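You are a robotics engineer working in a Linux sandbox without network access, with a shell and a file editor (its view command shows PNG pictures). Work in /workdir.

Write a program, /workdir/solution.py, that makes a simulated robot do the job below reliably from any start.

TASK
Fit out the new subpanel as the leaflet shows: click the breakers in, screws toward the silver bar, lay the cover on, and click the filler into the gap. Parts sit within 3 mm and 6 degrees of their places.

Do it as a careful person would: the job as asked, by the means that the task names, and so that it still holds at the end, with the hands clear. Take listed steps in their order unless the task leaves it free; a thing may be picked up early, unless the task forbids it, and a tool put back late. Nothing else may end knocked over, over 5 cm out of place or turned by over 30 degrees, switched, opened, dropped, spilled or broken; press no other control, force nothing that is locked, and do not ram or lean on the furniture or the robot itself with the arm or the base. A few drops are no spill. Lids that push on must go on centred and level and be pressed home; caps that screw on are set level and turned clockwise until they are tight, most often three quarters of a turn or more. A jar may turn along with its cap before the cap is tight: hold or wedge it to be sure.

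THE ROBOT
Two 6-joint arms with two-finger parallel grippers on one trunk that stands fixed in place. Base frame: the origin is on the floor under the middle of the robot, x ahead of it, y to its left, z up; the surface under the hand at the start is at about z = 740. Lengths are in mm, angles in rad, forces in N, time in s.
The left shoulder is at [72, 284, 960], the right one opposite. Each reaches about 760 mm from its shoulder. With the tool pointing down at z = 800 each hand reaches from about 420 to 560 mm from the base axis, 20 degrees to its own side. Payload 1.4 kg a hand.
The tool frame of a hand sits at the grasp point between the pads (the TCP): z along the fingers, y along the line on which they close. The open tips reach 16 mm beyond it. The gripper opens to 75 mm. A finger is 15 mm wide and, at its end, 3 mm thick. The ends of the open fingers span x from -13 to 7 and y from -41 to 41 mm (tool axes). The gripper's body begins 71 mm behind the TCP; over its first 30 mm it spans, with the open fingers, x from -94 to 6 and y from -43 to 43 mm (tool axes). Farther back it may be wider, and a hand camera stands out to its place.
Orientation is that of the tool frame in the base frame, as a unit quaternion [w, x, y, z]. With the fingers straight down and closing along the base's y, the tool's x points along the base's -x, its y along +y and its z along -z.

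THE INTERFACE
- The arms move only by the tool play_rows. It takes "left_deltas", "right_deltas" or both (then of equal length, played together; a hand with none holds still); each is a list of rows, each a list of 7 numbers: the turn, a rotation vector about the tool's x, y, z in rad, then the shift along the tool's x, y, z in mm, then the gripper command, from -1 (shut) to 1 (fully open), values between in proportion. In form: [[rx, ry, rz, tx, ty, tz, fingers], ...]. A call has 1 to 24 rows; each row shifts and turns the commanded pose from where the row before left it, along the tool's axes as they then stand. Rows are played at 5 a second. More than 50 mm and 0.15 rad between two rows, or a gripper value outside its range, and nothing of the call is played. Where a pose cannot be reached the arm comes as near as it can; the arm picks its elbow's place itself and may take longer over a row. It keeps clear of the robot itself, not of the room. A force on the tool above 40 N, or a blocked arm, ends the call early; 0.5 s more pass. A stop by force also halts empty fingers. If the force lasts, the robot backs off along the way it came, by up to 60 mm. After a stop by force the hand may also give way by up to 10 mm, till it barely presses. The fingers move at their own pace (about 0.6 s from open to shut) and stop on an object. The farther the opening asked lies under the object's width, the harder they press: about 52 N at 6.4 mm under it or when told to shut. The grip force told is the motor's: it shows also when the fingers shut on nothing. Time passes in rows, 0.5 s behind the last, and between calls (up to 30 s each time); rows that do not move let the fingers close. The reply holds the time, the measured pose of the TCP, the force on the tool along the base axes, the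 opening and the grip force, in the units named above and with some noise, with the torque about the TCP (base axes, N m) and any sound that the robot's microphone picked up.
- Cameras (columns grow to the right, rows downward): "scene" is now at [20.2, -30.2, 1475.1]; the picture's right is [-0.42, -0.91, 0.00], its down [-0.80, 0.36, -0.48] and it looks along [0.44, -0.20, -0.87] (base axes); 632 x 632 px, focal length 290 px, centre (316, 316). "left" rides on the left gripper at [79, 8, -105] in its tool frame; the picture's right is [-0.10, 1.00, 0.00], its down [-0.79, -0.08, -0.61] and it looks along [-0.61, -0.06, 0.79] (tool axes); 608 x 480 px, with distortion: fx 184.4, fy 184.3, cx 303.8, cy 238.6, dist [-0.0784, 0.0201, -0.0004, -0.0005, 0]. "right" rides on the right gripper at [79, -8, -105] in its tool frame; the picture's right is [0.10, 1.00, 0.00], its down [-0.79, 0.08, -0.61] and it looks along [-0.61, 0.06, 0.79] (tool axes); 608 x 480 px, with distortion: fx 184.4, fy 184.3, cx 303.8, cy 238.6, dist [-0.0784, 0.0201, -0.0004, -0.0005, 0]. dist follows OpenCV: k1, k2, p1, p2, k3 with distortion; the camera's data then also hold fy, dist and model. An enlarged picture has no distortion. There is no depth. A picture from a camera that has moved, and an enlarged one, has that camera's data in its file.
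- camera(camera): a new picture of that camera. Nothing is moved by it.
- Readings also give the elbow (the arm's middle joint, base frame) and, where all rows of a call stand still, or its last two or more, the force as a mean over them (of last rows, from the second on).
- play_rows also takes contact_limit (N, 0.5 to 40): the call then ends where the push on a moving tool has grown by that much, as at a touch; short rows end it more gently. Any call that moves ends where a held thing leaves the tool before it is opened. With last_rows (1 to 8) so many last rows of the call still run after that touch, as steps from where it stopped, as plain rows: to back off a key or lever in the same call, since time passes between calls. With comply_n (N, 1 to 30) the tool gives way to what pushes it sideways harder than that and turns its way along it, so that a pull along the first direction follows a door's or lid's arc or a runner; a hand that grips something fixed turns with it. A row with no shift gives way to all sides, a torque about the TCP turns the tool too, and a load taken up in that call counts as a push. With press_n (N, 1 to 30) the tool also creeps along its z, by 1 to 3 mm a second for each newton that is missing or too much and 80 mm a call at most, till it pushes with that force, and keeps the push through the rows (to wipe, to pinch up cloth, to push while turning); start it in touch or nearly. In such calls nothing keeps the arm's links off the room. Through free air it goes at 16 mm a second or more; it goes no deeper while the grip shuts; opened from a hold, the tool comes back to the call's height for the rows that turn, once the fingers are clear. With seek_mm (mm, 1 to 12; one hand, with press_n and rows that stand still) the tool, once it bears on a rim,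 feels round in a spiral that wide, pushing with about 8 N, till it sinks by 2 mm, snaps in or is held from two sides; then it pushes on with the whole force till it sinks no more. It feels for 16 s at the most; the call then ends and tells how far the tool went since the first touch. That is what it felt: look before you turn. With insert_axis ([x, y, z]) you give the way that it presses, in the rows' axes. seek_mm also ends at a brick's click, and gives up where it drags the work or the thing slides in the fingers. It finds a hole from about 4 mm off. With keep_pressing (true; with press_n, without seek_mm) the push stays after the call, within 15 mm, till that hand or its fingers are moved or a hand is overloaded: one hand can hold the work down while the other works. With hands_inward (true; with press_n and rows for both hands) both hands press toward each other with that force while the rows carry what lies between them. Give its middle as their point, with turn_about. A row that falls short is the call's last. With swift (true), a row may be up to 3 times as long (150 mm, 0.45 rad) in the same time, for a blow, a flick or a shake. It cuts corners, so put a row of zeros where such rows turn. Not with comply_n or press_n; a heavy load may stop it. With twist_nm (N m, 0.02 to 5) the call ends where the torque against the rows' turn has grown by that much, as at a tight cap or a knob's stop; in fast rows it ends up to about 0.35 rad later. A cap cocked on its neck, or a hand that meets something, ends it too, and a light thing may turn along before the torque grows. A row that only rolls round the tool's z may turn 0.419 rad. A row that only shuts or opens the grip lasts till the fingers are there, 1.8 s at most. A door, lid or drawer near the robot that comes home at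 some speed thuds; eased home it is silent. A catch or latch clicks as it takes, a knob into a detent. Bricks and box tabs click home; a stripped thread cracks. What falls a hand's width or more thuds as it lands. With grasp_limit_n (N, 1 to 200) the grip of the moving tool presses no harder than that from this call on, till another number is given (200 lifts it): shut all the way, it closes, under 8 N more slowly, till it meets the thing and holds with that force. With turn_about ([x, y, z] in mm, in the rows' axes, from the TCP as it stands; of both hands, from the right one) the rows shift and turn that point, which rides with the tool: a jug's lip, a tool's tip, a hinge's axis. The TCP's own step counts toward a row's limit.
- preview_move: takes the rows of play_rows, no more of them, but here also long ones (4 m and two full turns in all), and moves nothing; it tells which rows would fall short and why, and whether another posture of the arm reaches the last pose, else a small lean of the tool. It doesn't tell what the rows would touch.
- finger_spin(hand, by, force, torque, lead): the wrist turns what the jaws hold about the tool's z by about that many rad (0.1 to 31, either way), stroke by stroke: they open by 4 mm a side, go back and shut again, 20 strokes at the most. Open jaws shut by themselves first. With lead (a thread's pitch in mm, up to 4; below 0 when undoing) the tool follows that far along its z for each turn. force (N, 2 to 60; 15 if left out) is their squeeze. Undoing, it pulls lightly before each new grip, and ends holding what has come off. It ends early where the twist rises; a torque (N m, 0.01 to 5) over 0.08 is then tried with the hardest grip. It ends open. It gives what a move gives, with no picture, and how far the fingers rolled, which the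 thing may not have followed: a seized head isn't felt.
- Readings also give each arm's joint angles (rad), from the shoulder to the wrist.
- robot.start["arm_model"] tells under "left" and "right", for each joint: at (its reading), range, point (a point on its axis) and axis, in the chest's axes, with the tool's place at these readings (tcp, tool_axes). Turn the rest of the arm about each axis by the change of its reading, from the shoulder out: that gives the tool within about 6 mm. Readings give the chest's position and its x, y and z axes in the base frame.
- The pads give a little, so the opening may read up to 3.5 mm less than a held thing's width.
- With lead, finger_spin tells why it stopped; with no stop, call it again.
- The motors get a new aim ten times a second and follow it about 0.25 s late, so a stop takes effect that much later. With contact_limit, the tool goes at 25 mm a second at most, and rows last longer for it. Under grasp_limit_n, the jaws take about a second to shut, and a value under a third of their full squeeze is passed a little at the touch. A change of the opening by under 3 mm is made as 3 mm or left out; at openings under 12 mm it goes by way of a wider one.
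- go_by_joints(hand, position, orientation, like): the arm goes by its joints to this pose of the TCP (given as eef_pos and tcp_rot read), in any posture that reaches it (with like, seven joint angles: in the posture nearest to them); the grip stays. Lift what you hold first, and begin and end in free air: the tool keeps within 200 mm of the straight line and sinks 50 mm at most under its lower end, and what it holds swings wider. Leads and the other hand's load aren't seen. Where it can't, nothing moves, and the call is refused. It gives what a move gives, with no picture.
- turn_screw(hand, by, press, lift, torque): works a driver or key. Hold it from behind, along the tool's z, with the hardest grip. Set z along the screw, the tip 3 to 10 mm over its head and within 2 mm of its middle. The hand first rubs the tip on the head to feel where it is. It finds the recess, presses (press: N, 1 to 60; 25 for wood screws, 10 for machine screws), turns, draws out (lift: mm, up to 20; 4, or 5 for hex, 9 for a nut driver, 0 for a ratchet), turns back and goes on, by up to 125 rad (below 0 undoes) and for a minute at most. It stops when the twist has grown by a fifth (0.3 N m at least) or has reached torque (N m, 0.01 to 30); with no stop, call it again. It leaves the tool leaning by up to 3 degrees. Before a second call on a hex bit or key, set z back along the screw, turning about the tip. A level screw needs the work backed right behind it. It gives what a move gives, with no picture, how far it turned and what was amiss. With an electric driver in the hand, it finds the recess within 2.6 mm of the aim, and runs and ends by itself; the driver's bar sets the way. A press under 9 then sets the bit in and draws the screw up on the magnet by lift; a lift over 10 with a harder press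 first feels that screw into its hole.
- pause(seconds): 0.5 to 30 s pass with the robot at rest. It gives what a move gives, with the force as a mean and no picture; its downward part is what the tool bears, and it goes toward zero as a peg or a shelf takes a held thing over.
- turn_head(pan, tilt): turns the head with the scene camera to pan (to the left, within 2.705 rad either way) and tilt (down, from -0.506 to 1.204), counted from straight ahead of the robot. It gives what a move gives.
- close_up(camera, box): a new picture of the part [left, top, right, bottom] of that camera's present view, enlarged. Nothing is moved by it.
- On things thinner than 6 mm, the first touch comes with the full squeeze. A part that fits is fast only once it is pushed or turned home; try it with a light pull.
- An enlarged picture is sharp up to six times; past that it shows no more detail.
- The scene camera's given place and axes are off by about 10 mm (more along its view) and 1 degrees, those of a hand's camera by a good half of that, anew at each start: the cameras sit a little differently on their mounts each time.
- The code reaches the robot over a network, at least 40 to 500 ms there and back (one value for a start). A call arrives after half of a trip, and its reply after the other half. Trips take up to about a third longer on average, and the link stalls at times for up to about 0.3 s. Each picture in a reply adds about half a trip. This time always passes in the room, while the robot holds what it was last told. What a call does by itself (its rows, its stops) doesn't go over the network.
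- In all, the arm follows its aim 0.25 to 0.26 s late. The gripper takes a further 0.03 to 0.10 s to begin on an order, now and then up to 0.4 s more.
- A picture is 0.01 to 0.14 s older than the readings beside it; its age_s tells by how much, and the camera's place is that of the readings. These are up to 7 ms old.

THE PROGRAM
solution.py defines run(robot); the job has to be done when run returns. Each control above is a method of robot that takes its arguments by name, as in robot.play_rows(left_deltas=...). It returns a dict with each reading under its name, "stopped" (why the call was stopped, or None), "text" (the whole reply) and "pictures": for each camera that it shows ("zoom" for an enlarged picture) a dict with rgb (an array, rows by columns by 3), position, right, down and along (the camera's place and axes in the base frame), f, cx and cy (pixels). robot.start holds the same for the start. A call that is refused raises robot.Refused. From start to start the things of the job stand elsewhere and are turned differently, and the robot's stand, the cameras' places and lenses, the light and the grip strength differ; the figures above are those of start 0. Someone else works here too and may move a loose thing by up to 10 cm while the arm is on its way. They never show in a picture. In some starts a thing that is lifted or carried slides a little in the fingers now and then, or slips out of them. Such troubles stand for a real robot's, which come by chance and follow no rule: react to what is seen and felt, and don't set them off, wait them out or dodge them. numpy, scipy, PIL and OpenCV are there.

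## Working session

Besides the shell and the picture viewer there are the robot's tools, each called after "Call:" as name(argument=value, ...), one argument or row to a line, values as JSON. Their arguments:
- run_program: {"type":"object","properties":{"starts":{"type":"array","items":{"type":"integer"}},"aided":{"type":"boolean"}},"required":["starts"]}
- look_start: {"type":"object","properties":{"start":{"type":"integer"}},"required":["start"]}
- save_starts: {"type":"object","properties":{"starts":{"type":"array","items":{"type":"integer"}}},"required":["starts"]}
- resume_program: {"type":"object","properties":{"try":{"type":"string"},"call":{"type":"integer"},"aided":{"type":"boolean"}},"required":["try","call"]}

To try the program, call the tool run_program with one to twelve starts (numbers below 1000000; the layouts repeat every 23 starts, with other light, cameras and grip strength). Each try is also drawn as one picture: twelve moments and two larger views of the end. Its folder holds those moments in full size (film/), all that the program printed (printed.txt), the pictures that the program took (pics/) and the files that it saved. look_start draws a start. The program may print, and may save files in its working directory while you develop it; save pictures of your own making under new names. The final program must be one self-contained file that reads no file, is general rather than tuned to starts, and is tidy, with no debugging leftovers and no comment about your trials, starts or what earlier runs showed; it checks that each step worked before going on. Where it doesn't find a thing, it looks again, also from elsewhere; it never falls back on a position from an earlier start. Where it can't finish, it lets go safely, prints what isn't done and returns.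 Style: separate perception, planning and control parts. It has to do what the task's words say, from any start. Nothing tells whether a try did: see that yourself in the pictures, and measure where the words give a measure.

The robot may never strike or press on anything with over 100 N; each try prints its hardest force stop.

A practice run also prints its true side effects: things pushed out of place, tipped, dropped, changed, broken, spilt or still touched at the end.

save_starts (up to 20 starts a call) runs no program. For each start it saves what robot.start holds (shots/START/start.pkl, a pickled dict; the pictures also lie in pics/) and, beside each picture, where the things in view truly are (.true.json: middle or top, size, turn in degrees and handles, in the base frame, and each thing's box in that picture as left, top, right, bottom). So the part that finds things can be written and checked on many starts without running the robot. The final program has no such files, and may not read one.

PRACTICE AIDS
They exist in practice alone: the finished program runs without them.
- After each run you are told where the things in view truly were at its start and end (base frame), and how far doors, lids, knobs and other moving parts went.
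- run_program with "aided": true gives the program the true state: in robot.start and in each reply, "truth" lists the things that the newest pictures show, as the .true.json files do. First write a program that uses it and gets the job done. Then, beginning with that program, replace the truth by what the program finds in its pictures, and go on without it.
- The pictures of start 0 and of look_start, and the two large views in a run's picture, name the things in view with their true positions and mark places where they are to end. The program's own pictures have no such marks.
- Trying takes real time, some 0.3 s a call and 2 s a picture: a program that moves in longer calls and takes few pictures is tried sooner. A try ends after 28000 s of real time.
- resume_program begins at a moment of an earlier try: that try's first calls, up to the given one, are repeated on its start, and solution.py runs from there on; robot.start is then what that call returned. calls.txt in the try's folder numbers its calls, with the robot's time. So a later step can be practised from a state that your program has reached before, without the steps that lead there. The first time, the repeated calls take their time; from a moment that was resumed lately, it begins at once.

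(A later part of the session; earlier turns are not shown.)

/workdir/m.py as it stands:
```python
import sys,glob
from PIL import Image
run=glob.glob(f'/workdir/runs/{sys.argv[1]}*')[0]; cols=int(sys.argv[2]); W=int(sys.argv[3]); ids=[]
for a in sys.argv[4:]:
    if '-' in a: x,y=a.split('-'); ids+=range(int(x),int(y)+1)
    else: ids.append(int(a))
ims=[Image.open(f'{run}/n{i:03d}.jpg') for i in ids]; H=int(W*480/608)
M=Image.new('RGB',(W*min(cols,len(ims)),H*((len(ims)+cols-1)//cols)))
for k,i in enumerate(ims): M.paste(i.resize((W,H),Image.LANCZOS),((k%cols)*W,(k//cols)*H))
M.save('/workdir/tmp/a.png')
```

```bash
cd /workdir && cat src/m_site.py | head -190; grep -n "" runs/074_start33/log.txt | sed -n '/STEP fit_filler/,$p' | cut -c1-200 | head -120
```

```text
# ======================================================================================
# Planning: the things on the table, and what to do with them next
# ======================================================================================

# The hands keep off the robot's own stand, and out of the room beyond the table.
BOUNDS = [Block((-200, 160), sym(420), (0, 900)), Block((950, 1100), sym(1500), (0, 2000))]
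COVER_SEAT = pose(None, [0, 0, 60.0])


def breaker_seat(slot):
    return pose(None, [slot_x(slot), SLOT_LINE, SLOT_FLOOR - 0.8])


def filler_seat(slot):
    return pose(None, [slot_x(slot), SLOT_LINE + 0.25, 71.3])


class Site:
    """The things of the job. A part that is in its seat becomes a piece of the panel."""

    def __init__(self, belief, arms):
        self.belief, self.arms = belief, arms
        self.leaflet, self.panel = Thing(belief, "leaflet", leaflet_shape()), Thing(belief, "panel", panel_shape())
        self.cover, self.filler = Thing(belief, "cover", cover_shape()), Filler(belief, "filler", filler_shape())
        self.things = [self.leaflet, self.panel, self.cover, self.filler]
        self.plan, self.gap_slot, self.seated = {}, None, []
        self.routers, self.all_holds, self.spots, self.top_grip = {}, {}, None, 0.5

    def take_plan(self, plan):
        """Note what goes in each slot, and so which breakers there are to find."""
        single, double = breaker_shape(12.6), breaker_shape(25.2)
        self.gap_slot = next(slot for slot, kind in plan.items() if kind == "filler")
        self.plan = {slot: kind for slot, kind in plan.items() if kind != "filler"}
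        for kind in self.plan.values():
            self.things.append(Breaker(self.belief, kind, double if kind == "double" else single))

    def placed(self):
        return [t for t in self.things if t.anchor is not None]

    def loose(self, kind):
        return [t for t in self.things if t.kind == kind]

    def loose_breakers(self):
        return [t for t in self.things if isinstance(t, Breaker)]

    def sort_breakers(self):
        """Deal the kinds out anew among the loose breakers, by all that has been seen of them."""
        breakers = self.loose_breakers()
        costs = np.reshape([b.misfits[other.kind] + 1e3 * (b.shape is not other.shape) - 0.1 * (b is other)
                            for b in breakers for other in breakers], (len(breakers),) * 2)
        for breaker, kind in zip(breakers, [breakers[k].kind for k in linear_sum_assignment(costs)[1]]):
            breaker.kind = kind

    def attach(self, part, seat):
        self.things.remove(part)
        self.seated.append((part, seat))
        self.panel.shape = self.panel.shape.joined(part.shape, seat)

    def latest(self):
        return self.seated[-1][0] if self.seated else None

    def detach_latest(self):
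        """Count the part that went in last as lost near the panel."""
        part, _ = self.seated.pop()
        self.things.append(part)
        self.panel.shape = panel_shape()
        for other, seat in self.seated:
            self.panel.shape = self.panel.shape.joined(other.shape, seat)
        part.lose(self.panel.middle)

    def taken(self, seat):
        return any(np.allclose(seat, other) for _, other in self.seated)

    def filled(self):
        return [slot for slot in self.plan if self.taken(breaker_seat(slot))]

    def obstacles(self, *but, more=()):
        blocks = [b.moved(T) for t, T in ((t, t.T) for t in self.placed() if t not in but) for b in t.shape.blocks]
        return Obstacles([*blocks, *more, *BOUNDS])

    def obstacles_beside(self, part):
        """The obstacles to picking a part up. What a fallen one lies on cannot reach up into it, so it gets leeway."""
        blocks = [b.moved(t.T) for t in self.placed() if t is not part for b in t.shape.blocks]
        leeway = pose(None, -EZ * part.astray * (25.0 if part is self.cover else 2.5))
        return Obstacles([*(b.moved(leeway) for b in blocks), *BOUNDS])

    def obstacles_round(self, seat):
        """The obstacles without the part in a seat."""
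        blocks = [b.moved(self.panel.T) for b in self.panel.shape.blocks if not np.allclose(b.frame, seat)]
        return self.obstacles(self.panel, more=blocks)

    def room_to_lie(self, part):
        """A measure of the room that a part has at a stack of poses. The panel's fins go into a breaker."""
        blocks = [b.moved(self.panel.T) for b in self.panel.shape.blocks if b.half[0] > HALF_FIN + 0.1]
        obstacles, body = self.obstacles(self.panel, more=blocks), filled(part.shape, 20)
        return lambda poses: obstacles.room(poses, body)

    def mark_spots(self):
        """Spots for setting things down: in easy reach, and between things that stand on the table."""
        y = np.concatenate([t.corners[:, 1] for t in self.placed()])
        grid = np.array(list(itertools.product(range(270, 586, 45), np.arange(y.min() + 60, y.max() - 80, 45))))
        reach = np.min([np.linalg.norm(grid - arm.kin.base[:2], axis=1) for arm in self.arms], 0)
        self.spots = grid[reach < 540]

    def router(self, part):
        if part.shape not in self.routers:
            rests = [UPRIGHT, ON_SIDE, ON_SIDE.T] if isinstance(part, Breaker) else [UPRIGHT]
            grasps = {"cover": cover_grasps, "filler": filler_grasps}.get(part.kind, breaker_grasps)(part.shape)
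            self.routers[part.shape] = Router(self.arms, part.shape, grasps, rests, self.spots)
        return self.routers[part.shape]

    def odd_hold(self, part):
        """For a part that lies in an odd way: the cost, arm and grasp of the best hold to lift it and tip it flat."""
        if part.shape not in self.all_holds:
            grasps = (odd_breaker_grasps if isinstance(part, Breaker) else odd_filler_grasps)(part.shape)
            self.all_holds[part.shape] = Holds(self.arms, self.router(part).grasps + grasps)
        holds, obstacles = self.all_holds[part.shape], self.obstacles(part)
        costs = holds.costs_at(part.T, self.obstacles_beside(part))
        options = [(3 * cost + self.leaning_place(arm, part, grasp, inv(grasp.T), obstacles, 2)[0], arm, grasp)
                   for cost, (arm, grasp) in zip(costs, holds.holds) if np.isfinite(cost)]
        return min(options, key=lambda option: option[0], default=(np.inf, None, None))

    def leaning_place(self, arm, part, grasp, hold, obstacles, spots=15):
        """The cost and the pose on the table from which a held part best tips into a usual way of lying."""
        room = obstacles.clearance(np.insert(self.spots, 2, TABLE + 30, 1)[:, None], 0.0, cap=120, table=False)
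        away = np.abs(np.linalg.norm(self.spots - arm.kin.base[:2], axis=1) - 400)
        best, edge = (np.inf, None), brink(self.spots, self.spots)
        ups = (POSTURES @ hold[:3, :3])[:, 2]
        rests = tipped(part.shape, ups)
        usual = np.maximum(rests[:, 2], np.abs(rests[:, 0]) if isinstance(part, Breaker) else -1)
        angles = np.arccos(np.minimum([usual, np.sum(ups * rests, 1)], 1))
        tipping = 3 * angles[0] + 2.5 * angles[1] + 4 * POSTURES[:, 2, 1] ** 2
        for k in np.argsort(0.3 * away + 100 * edge - room)[:spots]:
            turns = rot_z(heading(self.spots[k] - arm.kin.base[:2])) @ POSTURES @ hold[:3, :3]
            places = np.array([resting(part.shape, R, self.spots[k]) for R in turns])
            tools = places @ inv(hold)
            costs = tipping + strain(arm, tools) + crowding(arm, obstacles, tools, grasp)
            cost = costs.min() + shortfall(room[k], 55, 110) + edge[k]
            if cost < best[0]:
                best = (cost, places[costs.argmin()])
        return best

    def lies_oddly(self, part):
        usual = part.T[2, 2] > 0.9 or isinstance(part, Breaker) and abs(part.T[2, 0]) > 0.9
        return part is not self.cover and (part.astray or not usual)

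    def seats(self):
        """The seats that are still free, each with a part for it."""
        seats = [(kind, breaker_seat(slot)) for slot, kind in self.plan.items()]
        seats += [("cover", COVER_SEAT), ("filler", filler_seat(self.gap_slot))]
        return [(self.loose(kind)[0], seat) for kind, seat in seats if not self.taken(seat)]

    def handy_panel_pose(self):
        """Where the panel should stand so that every seat is in easy reach."""
        steps = np.array([(x, y, 0) for x in range(0, -161, -20) for y in (0, -30, 30)])
        places = shifted(np.tile(self.panel.T, (len(steps), 1, 1)), steps)
        worst = np.zeros(len(places))
        for part, seat in self.seats():
            costs = [strain(arm, places @ seat @ grasp.T, 80) + grasp.penalty + 2 * (1 + grasp.T[2, 2])
                     for arm, grasp in self.router(part).holds if grasp.T[2, 2] < -0.8]
            worst = np.maximum(worst, np.minimum(np.min(costs, 0), 5))
        distance = np.linalg.norm(steps, axis=1)
        return places[np.argmin(worst + 0.004 * distance + 0.3 * (distance > 0))]

    def slot_order(self):
        """The slots from one end of the row to the other, whichever way leaves the hands more room."""
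        def cost(order):
            total, before = 0.0, []
            for slot in order:
                part, T = self.loose(self.plan[slot])[0], self.panel.T @ breaker_seat(slot)
                obstacles = self.obstacles(*self.loose_breakers(), more=before)
                total += min(self.router(part).costs_at(T, obstacles, 80).min(), 9)
                before = before + [b.moved(T) for b in part.shape.blocks]
            return total
        return min(sorted(self.plan), sorted(self.plan, reverse=True), key=cost)

    def in_the_way(self, goal):
        """The lane that the panel sweeps on its way to a goal, and the loose things in it."""
        X, Y = np.abs(self.panel.shape.corners).max(0)[:2] + 12
        lane = [Block(sym(X), sym(Y), (0, 60), frame=blend(self.panel.T, goal, t)) for t in (0.25, 0.5, 0.75, 1)]
        things = [t for t in self.placed() if t not in (self.panel, self.leaflet)]
        body = filled(self.panel.shape, 10)
        way = np.array([blend(self.panel.T, goal, t) for t in np.linspace(0, 1, 9)])
        rooms = [Obstacles([b.moved(t.T) for b in t.shape.blocks]).room(way, body, table=False) for t in things]
        return lane, [t for t, room in zip(things, rooms) if room.min() < min(room[0] - 1, 14)]

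    def clear_to_slide(self, thing):
        """Tells at which of a stack of poses a thing keeps off the others, or is no closer to them than now."""
        body = filled(thing.shape)
        others = [Obstacles([b.moved(t.T) for b in t.shape.blocks]) for t in self.placed() if t is not thing]
527:[990 1215] STEP fit_filler real 1026
528:[1001 1221]     look head leaflet #154 sc 0.97 least 0.97 merit 0.97 moved [ 0.  0. -0.] 0.2deg   
529:[1001 1221]     look head panel #154 sc 0.45 least 0.33 merit 0.35 moved [-6.3  8.8  0.2] 1.3deg   FAILED
530:[1001 1221]     look head filler #154 sc 0.73 least 0.73 merit 0.73 moved [ 0.  0. -0.] 0.1deg   
531:[1001 1221]     look head panel #154 sc 0.47 least 0.36 merit 0.40 moved [ 6. -1. -0.] 1.3deg   FAILED
532:[1001 1221]   look_for_fallen cover [ 414.6 -251.9  785.6]
533:[1003 1221]     hunt #155 50s [ 415. -252.] T:[ 422. -237.  821.] t7 | 1.75 [ 419. -243.  814.] t7 | 1.68 [ 419. -244.  812.] t6 | 1.53 [ 394. -229.  850.] t2
534:[1006 1277]     look right panel #156 sc 0.48 least 0.48 merit 0.48 moved [ 1.8 -0.4 -2.1] 0.6deg   
535:[1007 1277]     choose True [ 418.5 -242.8  814.2] t7 True
536:[1007 1277]     look head cover #164 sc 0.67 least 0.66 merit 0.67 moved [ 0.1 -0.  -0.1] 0.0deg   
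537:[1007 1277]     look right cover #165 sc 0.79 least 0.79 merit 0.71 moved [-3.4  2.1  5.6] 0.8deg   
538:[1007 1277]   survey [('lea', [841, -293]), ('pan', [416, -254]), ('fil', [555, -418]), ('cov', [417, -242])]
539:[1007 1277]   pick right cover N+0/150 [ 416.7 -241.5  818.1]
540:[1009 1284]     look right cover #166 sc 0.75 least 0.75 merit 0.75 moved [-3.2  2.   1.1] 0.4deg   
541:[1012 1286]     look right cover #167 sc 0.76 least 0.76 merit 0.76 moved [ 0.8 -1.   0.6] 0.3deg   
542:[1017 1292]     opening 0 -> 48.2 [1.4, 0.6, 2.7]
543:[1019 1293]     inhand #168 sc 0.73 least 0.73 merit 0.72 moved [-0.   0.3 -0.2] 0.3deg off nominal [-0.1 -0.3 -0.1] [-0.   0.1 -0.3] 
544:[1021 1299]     path end error 8.2 mm 0.9 deg right [ 423.9 -256.4  926.9] [ 246.5 -518.3  982.6] [ 246.3 -523.5  988.9] 12 [-0.86, 0.23, 1.52, 1.37, 1.6, 0.1] []
545:[1031 1302]     look head leaflet #168 sc 0.97 least 0.97 merit 0.97 moved [-0.1  0.  -0. ] 0.1deg   
546:[1031 1302]     look head panel #168 sc 0.77 least 0.77 merit 0.76 moved [-2.1  1.9  0.2] 0.3deg   
547:[1031 1302]     look head filler #168 sc 0.79 least 0.79 merit 0.79 moved [-0.1  0.  -0. ] 0.1deg   
548:[1031 1302]   survey [('lea', [841, -293]), ('pan', [414, -252]), ('fil', [555, -418])]
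549:[1031 1302]   set_down right [360.   92.  750.6] [0. 0. 1.]
550:[1032 1310]     path end error 8.5 mm 2.3 deg right [ 101.8 -545.1 1011.9] [ 344.7 -491.4  979.7] [ 342.8 -483.1  979.4] 12 [-0.5, 0.23, 1.54, 1.19, 1.54, -0.66] []
551:[1033 1316]     path end error 13.2 mm 1.7 deg right [ 367.8 -471.   973.8] [ 461.2 -101.3  892.1] [ 453.2 -106.   882.7] 12 [0.56, 0.62, 1.39, 1.02, 1.56, -1.47] []
552:[1036 1320]     inhand #169 sc 0.68 least 0.68 merit 0.68 moved [-0.1  0.   0. ] 0.1deg off nominal [ 0.  -0.3 -0.1] [-0.   0.1 -0.3] 
553:[1042 1325]     feel left 0.8 [2.4, 4.5, 6.4]
554:[1043 1326]       bear 1.5 [-3.9, -5.5, -0.3] [0.13, -0.02, -0.04] 
555:[1044 1328]     opening 64 -> 64.1 [2.2, 3.4, 1.6]
556:[1046 1329]     look right cover #170 sc 0.71 least 0.71 merit 0.70 moved [ 0.4 -0.4  2.1] 0.9deg   
557:[1046 1329]   pick right filler N-12/59 [ 555.3 -417.6  749.9]
558:[1050 1344]     look right filler #171 sc 0.79 least 0.79 merit 0.79 moved [-1.2  0.6 -2.1] 0.7deg   
559:[1053 1347]     look right filler #172 sc 0.80 least 0.80 merit 0.79 moved [-0.1 -0.8 -0.9] 0.2deg   
560:[1060 1354]     opening 0 -> 10.6 [-2.0, 0.0, 0.2]
561:[1062 1355]     inhand #173 sc 0.77 least 0.77 merit 0.77 moved [-0.3  0.4  0.3] 0.3deg off nominal [-0.5 -0.1  0.4] [-0.1  0.2  0.1] 
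562:[1062 1355]   install right filler N-12/59
563:[1067 1364]     look right panel #174 sc 0.76 least 0.76 merit 0.76 moved [ 1.4 -1.1 -1. ] 0.1deg   
564:[1068 1364]     inhand #175 sc 0.72 least 0.72 merit 0.72 moved [-0.  -0.1  0.1] 0.2deg off nominal [-0.5 -0.1  0.5] [-0.2  0.1  0.1] 
565:[1073 1370]     feel left -0.5 [-0.2, 0.4, 1.1]
566:[1075 1371]     look right panel #176 sc 0.62 least 0.62 merit 0.62 moved [ 0.2 -1.6  0.1] 0.1deg   
567:[1075 1371]     inhand #177 sc 0.72 least 0.72 merit 0.72 moved [ 0.1  0.4 -0.5] 0.6deg off nominal [-0.3 -0.2 -0.1] [-0.6  0.4 -0.1] 
568:[1075 1371]     rel [-0.  -1.  22.1] [ 0.4 -0.5 -0.4]
569:[1079 1376]     feel left 0.8 [1.9, 0.7, 1.7]
570:[1081 1376]     look right panel #178 sc 0.61 least 0.61 merit 0.61 moved [-0.2  0.1 -0.2] 0.1deg   
571:[1081 1376]     inhand #179 sc 0.72 least 0.72 merit 0.72 moved [-0.  -0.1  0.1] 0.3deg off nominal [-0.3 -0.2  0. ] [-0.8  0.3  0. ] 
572:[1081 1376]     rel [-0.5 -2.7 12.5] [-0.1  0.   0.1]
573:[1088 1383]     feel left 0.4 [-0.1, -0.5, 0.9]
574:[1088 1383]     lowered [ 0.3 -2.6  0.4] [-0.1  0.  -0.2] F [-0.1, -0.5, 0.9]
575:[1089 1384]       bear 6.0 [0.5, 0.8, 0.8] [-0.01, 0.06, -0.02] [-0.7 -4.  -1.7] [-0.1  0.5 -0.2]
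576:[1090 1385]       bear 8.5 [-0.4, 0.5, 2.2] [0.02, 0.04, -0.01] [-0.9 -3.4 -5.7] [-0.1  0.5 -0.2]
577:[1091 1386]       bear 11.0 [1.6, -0.5, 0.8] [-0.04, -0.04, -0.05] [ -1.6  -3.1 -10.4] [-0.1  1.  -0.3]
578:[1092 1386]       bear 13.5 [2.0, 0.4, 2.2] [0.02, 0.07, -0.06] [ -1.8  -3.9 -15.8] [-0.1  1.1 -0.2]
579:[1093 1387]       bear 16.0 [0.4, 0.1, 2.2] [0.0, 0.01, -0.03] [ -2.6  -3.1 -22.2] [-0.3  1.7 -0. ]
580:[1094 1388]       bear 18.5 [0.5, 0.2, 0.5] [-0.01, 0.04, -0.05] [ -3.3  -3.5 -29. ] [-0.5  2.   0.2]
581:[1095 1389]       bear 21.0 [-2.2, 0.4, 12.9] [-0.09, -0.49, -0.12] [ -4.1  -3.3 -34. ] [-0.3  2.1 -0.2]
582:[1096 1390]    ! right None ['heard: pop, pop'] [2.6, 0.4, 18.5] 10.6
583:[1096 1390]       bear 23.5 [2.6, 0.4, 18.5] [-0.16, -0.37, -0.06] [ -5.3  -4.  -35.8] [-0.4  2.4 -0.5]
584:[1097 1390]    ! right None ['heard: pop'] [-3.5, -0.2, 21.0] 10.6
585:[1097 1390]       bear 26.0 [-3.5, -0.2, 21.0] [-0.1, -0.93, -0.16] [ -5.1  -3.8 -37. ] [-0.6  2.6 -0.6]
586:[1098 1391]    ! right None ['heard: pop, pop, pop'] [5.3, 1.2, 10.3] 10.6
587:[1098 1391]       bear 28.5 [5.3, 1.2, 10.3] [-0.12, 0.21, -0.05] [ -1.1  -6.  -45.8] [-1.1  1.7  0.1]
588:[1099 1392]    ! right None ['heard: snap, snap'] [2.0, 0.0, 21.4] 10.6
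589:[1099 1392]       bear 31.0 [2.0, 0.0, 21.4] [-0.07, 0.48, -0.02] [ -0.9  -5.2 -48.9] [-1.3  1.8  0.7]
590:[1100 1393]    ! right None ['heard: snap'] [8.1, 0.0, 27.1] 10.6
591:[1100 1393]       bear 33.5 [8.1, 0.0, 27.1] [-0.22, 1.17, 0.13] [ -2.6  -6.8 -51.2] [-1.2  2.   0.7]
592:[1101 1394]       bear 36.0 [2.9, 0.4, 27.7] [-0.21, 0.75, -0.06] [ -3.6  -6.9 -55. ] [-1.4  2.5  0.9]
593:[1102 1394]       bear 36.0 [3.8, 0.6, 34.0] [-0.19, 0.77, 0.01] [ -3.9  -7.3 -56.4] [-1.4  2.4  0.9]
594:[1103 1395]       bear 0.0 [1.5, 0.7, 15.5] [-0.13, 0.56, 0.12] [  1.2  -5.9 -49.3] [-1.3  1.5  0.8]
595:[1104 1396]    ! right None ['heard: pop'] [-1.9, -0.5, 4.3] 10.6
596:[1104 1396]       bear -1.0 [-1.9, -0.5, 4.3] [-0.02, 0.03, 0.0] [  1.7  -5.3 -46.8] [-1.2  1.4  0.9]
597:[1105 1397]    ! right None ['heard: snap'] [-2.0, -0.8, 1.7] 10.6
598:[1105 1397]       bear -1.0 [-2.0, -0.8, 1.7] [-0.01, 0.08, -0.02] [  1.4  -5.7 -46.5] [-1.   1.5  0.7]
599:[1106 1398]    ! right None ['heard: pop'] [0.4, -0.9, 1.4] 10.6
600:[1106 1398]       bear -1.0 [0.4, -0.9, 1.4] [-0.04, 0.0, -0.03] [  0.4  -6.3 -46.3] [-1.2  1.5  0.6]
601:[1107 1398]       bear -1.0 [2.9, -0.2, 0.1] [-0.01, 0.01, 0.04] [  0.9  -6.6 -46.2] [-1.1  1.5  0.5]
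602:[1107 1398]     pressed 4 [  0.9  -6.6 -46.2] [-1.1  1.5  0.5] F [2.9, -0.2, 0.1]
603:[1108 1399]    ! right None ['heard: snap'] [-3.6, -0.7, 0.9] 10.6
604:[1108 1399]       bear -7.0 [-3.6, -0.7, 0.9] [0.03, -0.07, 0.0] [  1.4  -6.3 -43. ] [-1.3  1.4  0.6]
605:[1109 1400]       bear -7.0 [4.6, 1.1, -0.7] [0.04, -0.02, 0.05] [  0.4  -7.5 -40. ] [-1.2  1.4  0.4]
606:[1110 1403]   set_down right [ 405.  -493.   752.6] [ 0.  -0.1  1. ]
607:[1113 1432]     inhand #180 sc 0.72 least 0.72 merit 0.72 moved [-0.3  0.4  0.4] 0.9deg off nominal [-0.7 -0.1  0.4] [-0.1 -0.2 -0.1] 
608:[1118 1437]     feel left -2.3 [-3.2, 1.8, 10.4]
609:[1119 1438]       bear 1.5 [-4.0, 1.3, 6.5] [-0.04, -0.08, 0.0] 
610:[1120 1439]     opening 22 -> 21.6 [2.5, -1.3, -0.7]
611:[1121 1441]   look_near [ 403.8 -493.1  750.7]
612:[1123 1443]     look right filler #182 sc 0.76 least 0.76 merit 0.76 moved [-0.4  0.1 -0.9] 0.5deg   
613:[1125 1445]     look right filler #183 sc 0.71 least 0.71 merit 0.70 moved [-1.2 -1.5 -0.4] 0.4deg   
614:[1125 1445] PRINT Setback: the filler does not go into its seat
615:[1135 1450]     look head leaflet #183 sc 0.97 least 0.97 merit 0.97 moved [ 0.1 -0.1 -0. ] 0.1deg   
616:[1135 1450]     look head panel #183 sc 0.76 least 0.76 merit 0.75 moved [-0.3  0.5  0.2] 0.5deg   
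617:[1135 1450]     look head filler #183 sc 0.83 least 0.83 merit 0.83 moved [ 1.9  2.1 -0. ] 0.1deg   
618:[1135 1450]     look head cover #183 sc 0.73 least 0.73 merit 0.71 moved [-1.4 -1.2 -0.7] 0.3deg   
619:[1135 1450]   survey [('lea', [841, -293]), ('pan', [415, -252]), ('fil', [405, -494]), ('cov', [362, 95])]
620:[1135 1450]   pick right cover N+0/150 [361.8  94.5 750.6]
621:[1139 1466]     look right cover #184 sc 0.72 least 0.72 merit 0.72 moved [2.2 0.9 1.1] 0.8deg   
622:[1142 1468]     look right cover #185 sc 0.71 least 0.71 merit 0.70 moved [-0.5  1.1  0.8] 0.3deg   
623:[1146 1473]     opening 0 -> 48.2 [3.3, 4.6, 1.7]
624:[1148 1474]     inhand #186 sc 0.68 least 0.68 merit 0.68 moved [-0.9  0.  -0.1] 0.2deg off nominal [ 0.8 -0.2 -0.1] [ 0.2 -0.   0. ] 
625:[1153 1488]     look right panel #187 sc 0.74 least 0.74 merit 0.74 moved [-3.  -0.1  0.9] 0.2deg   
626:[1154 1488]     inhand #188 sc 0.68 least 0.68 merit 0.68 moved [-0.1  0.1  0.1] 0.2deg off nominal [ 0.7 -0.3 -0. ] [0.2 0.2 0.1] 
627:[1159 1494]     feel left -0.4 [-8.5, -1.5, -5.5]
628:[1160 1494]     look right panel #189 sc 0.77 least 0.77 merit 0.76 moved [ 0.2  0.7 -0.4] 0.1deg   
629:[1160 1494]     inhand #190 sc 0.73 least 0.73 merit 0.73 moved [ 0.1 -0.1 -0.1] 0.1deg off nominal [ 0.8 -0.2 -0.1] [0.2 0.1 0. ] 
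630:[1160 1494]     rel [13.8 -7.1 36.8] [-0.1  0.3  0. ]
631:[1165 1500]     feel left 0.5 [-2.2, 0.1, -3.8]
632:[1167 1500]     look right panel #191 sc 0.79 least 0.79 merit 0.78 moved [ 0.9  0.6 -0.3] 0.2deg   
633:[1167 1500]     inhand #192 sc 0.73 least 0.73 merit 0.73 moved [-0. -0.  0.] 1.0deg off nominal [ 1.  -0.2 -0.2] [ 0.1 -0.9 -0. ] 
634:[1167 1500]     rel [11.9 -7.1 17.9] [-0.2  1.4 -0.1]
635:[1173 1506]     feel left 13.5 [-2.9, -0.6, 7.0]
636:[1173 1506]     lowered [13.5 -5.5 13.4] [0.3 0.3 0.4] F [-2.9, -0.6, 7.0]
637:[1174 1506]       bear 1.5 [6.3, -0.4, 7.3] [0.25, 0.54, 0.05] [12.8 -4.9 14. ] [0.4 0.2 0.6]
638:[1174 1506]   UNSEATED [14, -6, 0] 13.51410183500127
639:[1175 1510]     opening 64 -> 64.1 [-0.2, -1.0, 1.2]
640:[1187 1517]     look head leaflet #192 sc 0.97 least 0.97 merit 0.97 moved [-0. -0. -0.] 0.2deg   
641:[1187 1517]     look head panel #192 sc 0.47 least 0.38 merit 0.44 moved [ 8.8 -7.5  0.4] 2.2deg   
642:[1187 1517]     look head filler #192 sc 0.83 least 0.83 merit 0.83 moved [-0.  0. -0.] 0.1deg   
643:[1187 1517]   survey [('lea', [841, -293]), ('pan', [422, -259]), ('fil', [405, -494])]
644:[1187 1517]   pick right filler N+0/76 [ 405.2 -494.   749.9]
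645:[1189 1524]     look right filler #193 sc 0.75 least 0.75 merit 0.75 moved [ 0.2 -2.1 -0.6] 0.2deg   
646:[1192 1526]     look right filler #194 sc 0.76 least 0.76 merit 0.75 moved [ 0.2  1.2 -0.2] 0.2deg   
```

```bash
cd /workdir && grep -n "" runs/074_start40/log.txt | sed -n '/STEP fit_filler/,$p' | cut -c1-200 | head -50; cat src/k2_hunt.py | sed -n 1,60p; grep -n "def choose" -A28 src/h_eyes.py; grep -n "def look(" -A45 src/h_eyes.py
```

```text
543:[1004 1377] STEP fit_filler real 1148
544:[1015 1386]     look head leaflet #147 sc 0.96 least 0.96 merit 0.96 moved [-0. -0. -0.] 0.0deg   
545:[1015 1386]     look head panel #147 sc 0.40 least 0.40 merit 0.37 moved [10.   1.2  0.4] 0.2deg   FAILED
546:[1015 1386]     look head filler #147 sc 0.84 least 0.84 merit 0.84 moved [ 0. -0. -0.] 0.2deg   
547:[1015 1386]     look head panel #147 sc 0.39 least 0.39 merit 0.39 moved [1.4 0.2 0.3] 0.1deg   FAILED
548:[1015 1386]   look_for_fallen cover [537.5 -65.3 785.6]
549:[1017 1386]     hunt #148 50s [538. -65.] T:[548. -68. 821.] t7 | 1.83 [554. -64. 818.] t7 | 1.50 [539. -62. 836.] t12 | 1.49 [541. -62. 837.] t4
550:[1020 1445]     look right panel #149 sc 0.52 least 0.51 merit 0.46 moved [ 0.6 -1.8  9.2] 2.1deg   
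551:[1021 1445]     choose True [553.5 -64.4 818.5] t7 True
552:[1021 1445]     look head cover #158 sc 0.80 least 0.80 merit 0.80 moved [ 0.  -0.  -0.1] 0.0deg   
553:[1021 1445]     look right cover #159 sc 0.40 least 0.40 merit 0.26 moved [-4.2 -0.5 -5.4] 1.3deg   FAILED
554:[1021 1445] PRINT Setback: not found: cover
555:[1032 1458]     look head leaflet #159 sc 0.96 least 0.96 merit 0.96 moved [ 0.  0. -0.] 0.0deg   
556:[1032 1458]     look head panel #159 sc 0.38 least 0.34 merit 0.37 moved [4.6 3.4 0. ] 0.5deg   FAILED
557:[1032 1458]     look head filler #159 sc 0.83 least 0.83 merit 0.83 moved [-0. -0. -0.] 0.1deg   
558:[1032 1458]   look_for_fallen cover [537.5 -65.3 785.6]
559:[1034 1458]     hunt #160 49s [538. -65.] T:[548. -68. 821.] t7 | 1.72 [554. -64. 818.] t7 | 1.40 [539. -55. 836.] t12 | 1.37 [539. -68. 838.] t12
560:[1037 1500]     look right panel #161 sc 0.54 least 0.51 merit 0.53 moved [-0.  -2.4  0.8] 0.8deg   
561:[1038 1500]     choose True [553.8 -63.9 818.5] t7 True
562:[1038 1500]     look head cover #167 sc 0.78 least 0.78 merit 0.78 moved [ 0.1 -0.  -0.1] 0.0deg   
563:[1038 1500]     look right cover #168 sc 0.28 least 0.28 merit 0.22 moved [-3.8 -1.1 -3. ] 1.3deg   FAILED
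564:[1038 1500] PRINT Setback: not found: cover
565:[1051 1515]     look head leaflet #168 sc 0.96 least 0.96 merit 0.96 moved [ 0. -0. -0.] 0.0deg   
566:[1051 1515]     look head panel #168 sc 0.38 least 0.35 merit 0.37 moved [5.2 7.  0.1] 1.0deg   FAILED
567:[1051 1515]     look head filler #168 sc 0.83 least 0.83 merit 0.83 moved [-0.  0. -0.] 0.1deg   
568:[1051 1515]   look_for_fallen cover [537.5 -65.3 785.6]
569:[1053 1515]     hunt #169 49s [538. -65.] T:[548. -68. 821.] t7 | 1.76 [554. -64. 819.] t7 | 1.41 [541. -55. 834.] t12 | 1.39 [536. -66. 840.] t12
570:[1057 1559]     look right panel #170 sc 0.56 least 0.53 merit 0.56 moved [-0.1  3.5  0.3] 0.5deg   
571:[1058 1559]     choose True [553.8 -63.8 818.6] t7 True
572:[1058 1559]     look head cover #174 sc 0.79 least 0.79 merit 0.79 moved [ 0.  -0.  -0.1] 0.1deg   
573:[1058 1559]     look right cover #175 sc 0.29 least 0.29 merit 0.20 moved [-3.9 -1.5 -3.3] 1.3deg   FAILED
574:[1058 1559] PRINT Setback: not found: cover
575:[1070 1571]     look head leaflet #175 sc 0.96 least 0.96 merit 0.96 moved [-0.  0. -0.] 0.0deg   
576:[1070 1571]     look head panel #175 sc 0.38 least 0.35 merit 0.37 moved [5.7 3.6 0.1] 0.5deg   FAILED
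577:[1070 1571]     look head filler #175 sc 0.84 least 0.84 merit 0.84 moved [ 0.  0. -0.] 0.1deg   
578:[1070 1571]   look_for_fallen cover [537.5 -65.3 785.6]
579:[1072 1571]     hunt #176 46s [538. -65.] T:[548. -68. 821.] t7 | 1.76 [554. -64. 819.] t7 | 1.44 [542. -57. 833.] t12 | 1.33 [540. -65. 829.] t8
580:[1075 1614]     look right panel #177 sc 0.55 least 0.50 merit 0.55 moved [-0.1 -2.6  0.8] 0.1deg   
581:[1076 1614]     choose True [553.7 -63.8 818.7] t7 True
582:[1076 1614]     look head cover #184 sc 0.78 least 0.78 merit 0.78 moved [ 0.1 -0.  -0.2] 0.1deg   
583:[1076 1614]     look right cover #185 sc 0.28 least 0.28 merit 0.19 moved [-4.  -1.2 -3.3] 1.4deg   FAILED
584:[1076 1614] PRINT Setback: not found: cover
585:[1087 1625]     look head leaflet #185 sc 0.96 least 0.96 merit 0.96 moved [ 0.  0. -0.] 0.0deg   
586:[1087 1625]     look head panel #185 sc 0.38 least 0.35 merit 0.37 moved [5.9 6.1 0.1] 0.5deg   FAILED
587:[1087 1625]     look head filler #185 sc 0.83 least 0.83 merit 0.83 moved [-0. -0. -0.] 0.0deg   
588:[1087 1625]   look_for_fallen cover [537.5 -65.3 785.6]
589:[1089 1625]     hunt #186 45s [538. -65.] T:[548. -68. 821.] t7 | 1.70 [554. -64. 818.] t7 | 1.34 [545. -67. 830.] t12 | 1.33 [534. -55. 843.] t14
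590:[1092 1667]     look right panel #187 sc 0.55 least 0.51 merit 0.55 moved [-0.1 -1.1  0.5] 0.1deg   
591:[1093 1667]     choose True [553.9 -63.9 818.4] t7 True
592:[1093 1667]     look head cover #194 sc 0.78 least 0.78 merit 0.78 moved [-0. -0.  0.] 0.0deg   
# ======================================================================================
# Perception: finding a thing that has fallen
# ======================================================================================

def novelty(old, new):
    """How much each pixel speaks for (up to 1) or against (down to -1) something new that hides what was there."""
    step = new - old
    had, differs = (blurred(np.square(tone - blurred(tone, 3)).sum(2), 1.5) for tone in (old, step))
    beyond_shade = np.square(blurred(step - np.minimum(step.mean(2, keepdims=True), 0), 1)).sum(2)
    altered = np.maximum(differs / (differs + 0.5 * had + 0.005), beyond_shade / (beyond_shade + 0.09))
    kept = np.maximum(had / (had + 3 * differs + 0.005), 0.6 * np.exp(-100 * blurred(np.square(step).sum(2), 1)))
    return altered - kept


class Record:
    """A plan view, with the things known in it."""

    def __init__(self, view, things):
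        self.view, self.states = view, {thing: (thing.shape, thing.T) for thing in things}
        self.outlines = {thing: view.project(thing.corners) for thing in things}

    def shows(self, thing):
        """Whether it still shows a thing as that is now."""
        shape, T = self.states[thing]
        return shape is thing.shape and mismatch(shape, T, thing.T) < 10


class Change:
    """What is unaccounted for between two records: what is new, and what has stayed where a lost thing was."""

    def __init__(self, before, now, panel):
        self.view, size = now.view, now.view.tone.shape[:2]
        was, lies = before.outlines[panel], now.outlines[panel]
        slide = np.linalg.lstsq(np.insert(was, 2, 1, 1), lies[:len(was)], rcond=None)[0].T
        slid = cv2.warpAffine(before.view.tone, slide, size[::-1])
        self.map = novelty(np.where(outline_mask(size, lies)[..., None], slid, before.view.tone), now.view.tone)
        for thing in before.outlines.keys() - now.outlines.keys():
            mask = outline_mask(size, before.outlines[thing])
            self.map[mask] = np.maximum(-self.map[mask], 0)
        for thing, outline in now.outlines.items():
            if thing is not panel and np.abs(outline - before.outlines.get(thing, 0)).max() > 3:
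                self.map[outline_mask(size, outline)] = 0

    def at(self, points):
        return self.view.sample(self.map, self.view.project(points))

    def spots(self, near, size):
        """The points round a place where most is new over a stretch of some size."""
        offsets = np.array(cells(range(-360, 361, 6), range(-360, 361, 6)))
        points = np.insert(near[:2] + offsets, 2, TABLE + 40, 1)
        amounts = self.view.sample(blurred(np.maximum(self.map - 0.2, 0), size / 5), self.view.project(points))
        amounts *= np.exp(-np.linalg.norm(offsets, axis=1) / 400) * (points[:, 0] > Survey.NEAREST)
        points = points[np.argsort(-amounts)[:np.count_nonzero(amounts > 0.05)]]
        return points[distinct(points, 0.7 * size)[:4]]


def ways_to_lie(step=12.0):
    """Turns spread evenly over all that there are."""
    count = int(4 * np.pi / np.radians(step) ** 2)
    tilts = np.degrees(np.arccos(1 - 2 * (np.arange(count) + 0.5) / count))
97:    def choose(self, arm, thing, finds):
98-        """Of some (worth, pose) finds at one spot, put a thing at the one that a hand's camera bears out best."""
99-        view = self.shoot(arm, apply(finds[0][1], thing.shape.corners), 45)
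100-        solids, totals = self.screens(arm, view, thing), []
101-        for worth, T in finds:
102-            thing.put(T, 8, 5, astray=True)
103-            spread = self.belief.relation(arm, thing, RESTING)[1]
104-            fit = self.best_fit(view, thing.shape, T, spread, thing.middle, solids)
105-            totals.append(worth + fit.merit + fit.found)
106-        T = finds[int(np.argmax(totals))][1]
107-        level = levelled(thing.shape, T)
108-        thing.put(T if level is None else level, 8, 5, astray=level is None)
109-        thing.forget()
110-        return view if max(totals) > 2.0 else None
111-
112-    def look_in_hand(self, arm, view=None, doubt=1.0):
113-        """Find how the load sits between the fingers."""
114-        shape = arm.load.shape
115-        if view is None:
116-            view = self.shoot(arm, apply(arm.pose() @ arm.hold, shape.corners), 15)
117-        spread = freedom((2 * doubt, 0.4, 2 * doubt), (1, 3 * doubt, 1), view.tool[:3, :3])
118-        fit = self.best_fit(view, shape, view.tool @ arm.hold, spread, apply(view.tool, PAD),
119-                            self.screens(arm, view, arm.load))
120-        if fit.merit < 0.35:
121-            return None
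122-        arm.hold = inv(view.tool) @ fit.T
123-        return view
79:    def look(self, sensor, thing, view=None, least=0.4):
80-        """Find a resting thing near where it is expected. Gives the picture, or None if it is not there."""
81-        if view is None:
82-            view = self.shoot(sensor, thing.corners, 20 + 2.5 * self.doubt(sensor, thing))
83-        solids = self.screens(sensor, view, thing)
84-        slides = np.arange(-30, 30.1, 0.75) if thing.kind == "panel" else ()
85-        for last in (False, True):
86-            H, spread = self.belief.relation(sensor, thing, RESTING)
87-            fit = self.best_fit(view, thing.shape, thing.T, spread, thing.middle, solids, slides)
88-            if last or fit.merit < 0.2 or not thing.reconsider(view, fit, solids):
89-                break
90-        if fit.merit < least:
91-            return None
92-        self.belief.absorb(H, spread, fit.step, fit.information)
93-        sensor.aim(view)
94-        thing.examine(view, self.screens(sensor, view, thing))
95-        return view
96-
97-    def choose(self, arm, thing, finds):
98-        """Of some (worth, pose) finds at one spot, put a thing at the one that a hand's camera bears out best."""
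99-        view = self.shoot(arm, apply(finds[0][1], thing.shape.corners), 45)
100-        solids, totals = self.screens(arm, view, thing), []
101-        for worth, T in finds:
102-            thing.put(T, 8, 5, astray=True)
103-            spread = self.belief.relation(arm, thing, RESTING)[1]
104-            fit = self.best_fit(view, thing.shape, T, spread, thing.middle, solids)
105-            totals.append(worth + fit.merit + fit.found)
106-        T = finds[int(np.argmax(totals))][1]
107-        level = levelled(thing.shape, T)
108-        thing.put(T if level is None else level, 8, 5, astray=level is None)
109-        thing.forget()
110-        return view if max(totals) > 2.0 else None
111-
112-    def look_in_hand(self, arm, view=None, doubt=1.0):
113-        """Find how the load sits between the fingers."""
114-        shape = arm.load.shape
115-        if view is None:
116-            view = self.shoot(arm, apply(arm.pose() @ arm.hold, shape.corners), 15)
117-        spread = freedom((2 * doubt, 0.4, 2 * doubt), (1, 3 * doubt, 1), view.tool[:3, :3])
118-        fit = self.best_fit(view, shape, view.tool @ arm.hold, spread, apply(view.tool, PAD),
119-                            self.screens(arm, view, arm.load))
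120-        if fit.merit < 0.35:
121-            return None
122-        arm.hold = inv(view.tool) @ fit.T
123-        return view
```

```bash
cd /workdir && python m.py runs/074_start40 2 700 149 158 159 168 && ls runs/074_start40 | head -30; sed -n 1,78p src/h_eyes.py
```

```text
# ======================================================================================
# Perception: keeping track of things
# ======================================================================================

RESTING = np.r_[0.3, 0.3, 0.4, np.radians([0.3, 0.3, 0.3])]
NO_SOLIDS = np.zeros((0, 6, 4))


def zoom_box(lens, local, least):
    """The part of a picture that holds some points given in the camera's frame."""
    size = np.array([lens.width, lens.height], float)
    pixels = np.clip(lens.pixels(local[local[:, 2] > 0.35 * np.linalg.norm(local, axis=1)]), 0, size)
    if not len(pixels):
        return None
    share = np.clip((np.ptp(pixels, axis=0) / size).max(), least, 0.9)
    middle = np.clip((pixels.min(0) + pixels.max(0)) / 2, share * size / 2, (1 - share / 2) * size)
    return [*(middle - share * size / 2), *(middle + share * size / 2)]


def padded(points, margin):
    return (points[:, None] + margin * np.concatenate([np.eye(3), -np.eye(3)])).reshape(-1, 3)


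def calibrate_mount(arm):
    """Find the camera's true place on the hand from the outline of the fingers."""
    view = arm.snapshot([204, 170, 404, 328])
    view.T, outline = arm.mount_told, finger_outline(arm.read("finger_gap"))
    depths = [pose(None, view.T[:3, 2] * d) for d in range(-18, 19, 3)]
    fit = max((fit_shape(view, outline, T, freedom(6, 0.4), (8, 4, 3), pivot=view.T[:3, 3], prior=np.eye(4))
               for _, T in EdgeMaps(view, 3).best_shifts(outline, depths, 80)[:4]), key=lambda f: f.score)
    if fit.score > 0.6:
        arm.mount = inv(fit.T) @ arm.mount_told
    return fit.score > 0.6


class Eyes:
    """Keeps the belief about the things in step with what the cameras see."""

    def __init__(self, belief, things):
        self.belief, self.things = belief, things
        self.rng = np.random.default_rng(0)

    def screens(self, sensor, view, but):
        """Solids that may hide a thing from a camera."""
        solids = [sensor.screens(view, but)]
        for thing in self.things:
            if thing is not but and thing.anchor is not None:
                solids.append(moved_solids(thing.shape.solids, thing.T, 1.0))
        return np.concatenate(solids)

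    def is_free(self, point):
        """Whether a point of the table lies outside the footprints of all known things."""
        footprints = [cv2.convexHull(t.corners[:, :2].astype(np.float32)) for t in self.things if t.anchor is not None]
        return all(cv2.pointPolygonTest(footprint, point[:2].tolist(), True) < -6 for footprint in footprints)

    def shoot(self, arm, points, margin):
        camera = arm.pose() @ arm.mount
        return arm.snapshot(zoom_box(arm.lens, apply(inv(camera), padded(points, margin)), 0.25))

    def doubt(self, sensor, thing):
        return np.linalg.norm(self.belief.relation(sensor, thing, RESTING)[1][:, :3], 2)

    def best_fit(self, view, shape, T, spread, pivot, solids, slides=()):
        """The best fit within the spread round a pose; slides are tried along a shape that repeats in x."""
        refine = lambda start, reaches: fit_shape(view, shape, start, spread, reaches, solids, pivot, T)
        span = 3.5 * np.linalg.norm(spread[:, :3], 2) * view.f[0] / np.linalg.norm(pivot - view.T[:3, 3])
        starts = [T]
        if span > 8:
            trials = [T] + [nudged(T, x @ spread, pivot) for x in self.rng.normal(size=(24 if span < 60 else 60, 6))]
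            starts += [found for _, found in EdgeMaps(view, 3).best_shifts(shape, trials, min(span, 150), solids)[:3]]
        fits = [refine(start, (8, 4, 3)) for start in starts]
        fit = max((f for f in fits if f.sought > 0.35 * max(g.sought for g in fits)), key=lambda f: f.merit)
        if len(slides) and fit.score:
            poses = [shifted(fit.T, fit.T[:3, 0] * d) for d in slides]
            best = poses[Edges(view, shape, fit.T, 0, solids).ratings(poses).argmax()]
            fit = max(fit, refine(best, (3, 2)), key=lambda f: f.merit)
        return fit
Traceback (most recent call last):
  File "/workdir/m.py", line 3, in <module>
    run=glob.glob(f'/workdir/runs/{sys.argv[1]}*')[0]; cols=int(sys.argv[2]); W=int(sys.argv[3]); ids=[]
        ~~~~~~~~~~~~~~~~~~~~~~~~~~~~~~~~~~~~~~~~~~^^^
IndexError: list index out of range
```

View /workdir/tmp/a.png

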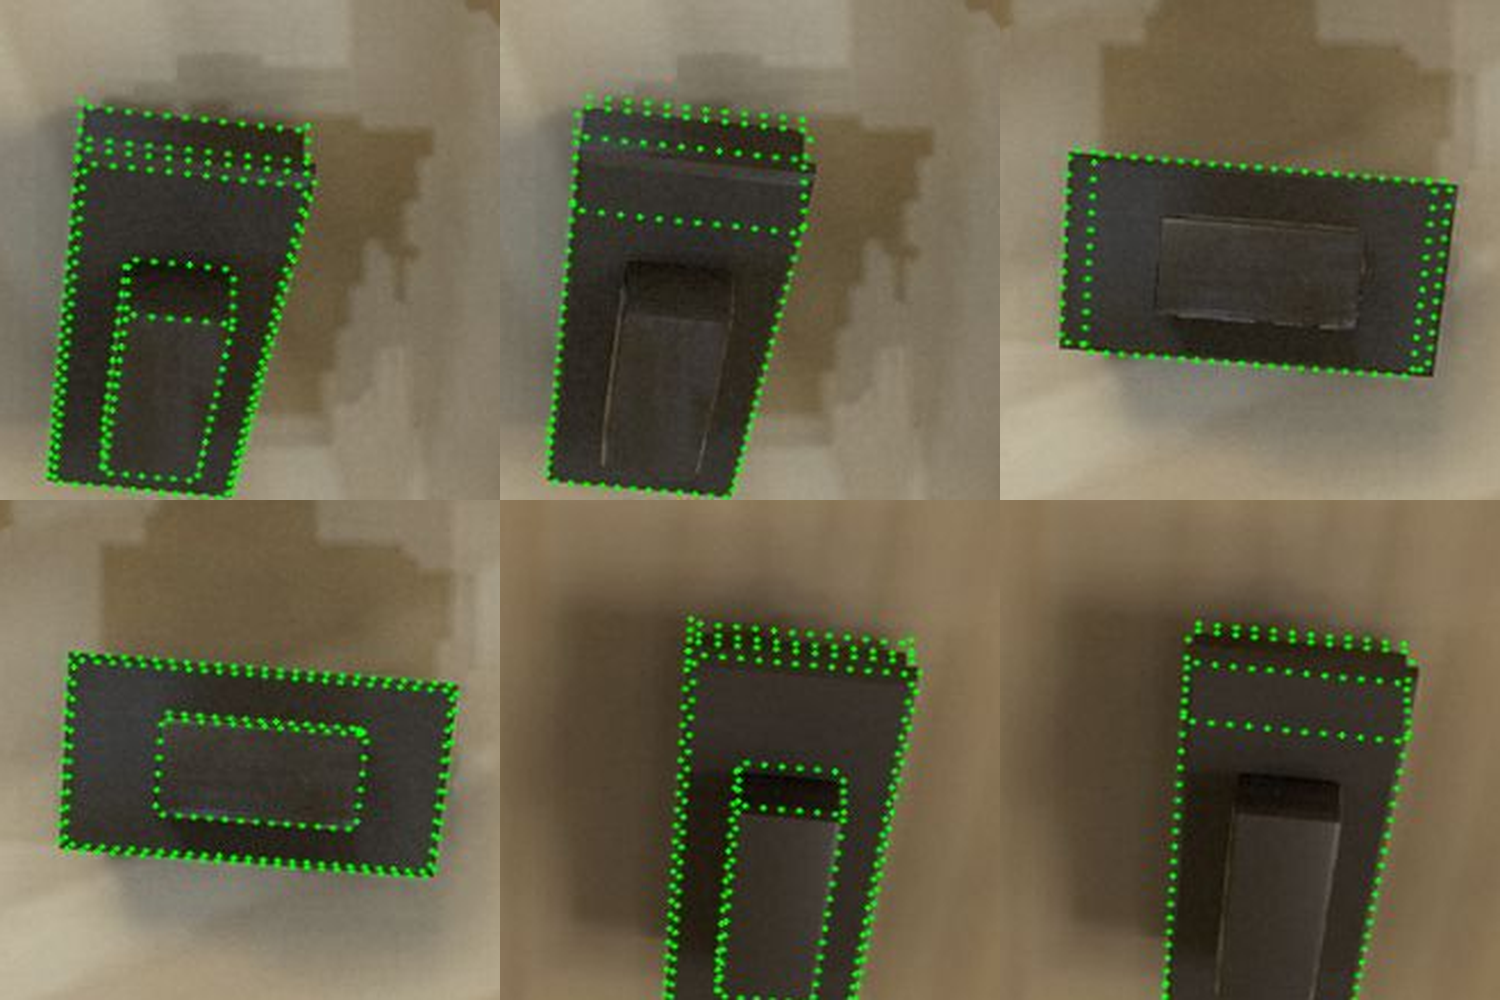

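```bash
cd /workdir && python m.py 074_start40 2 700 149 158 159 168
```

```text
(no output)
```

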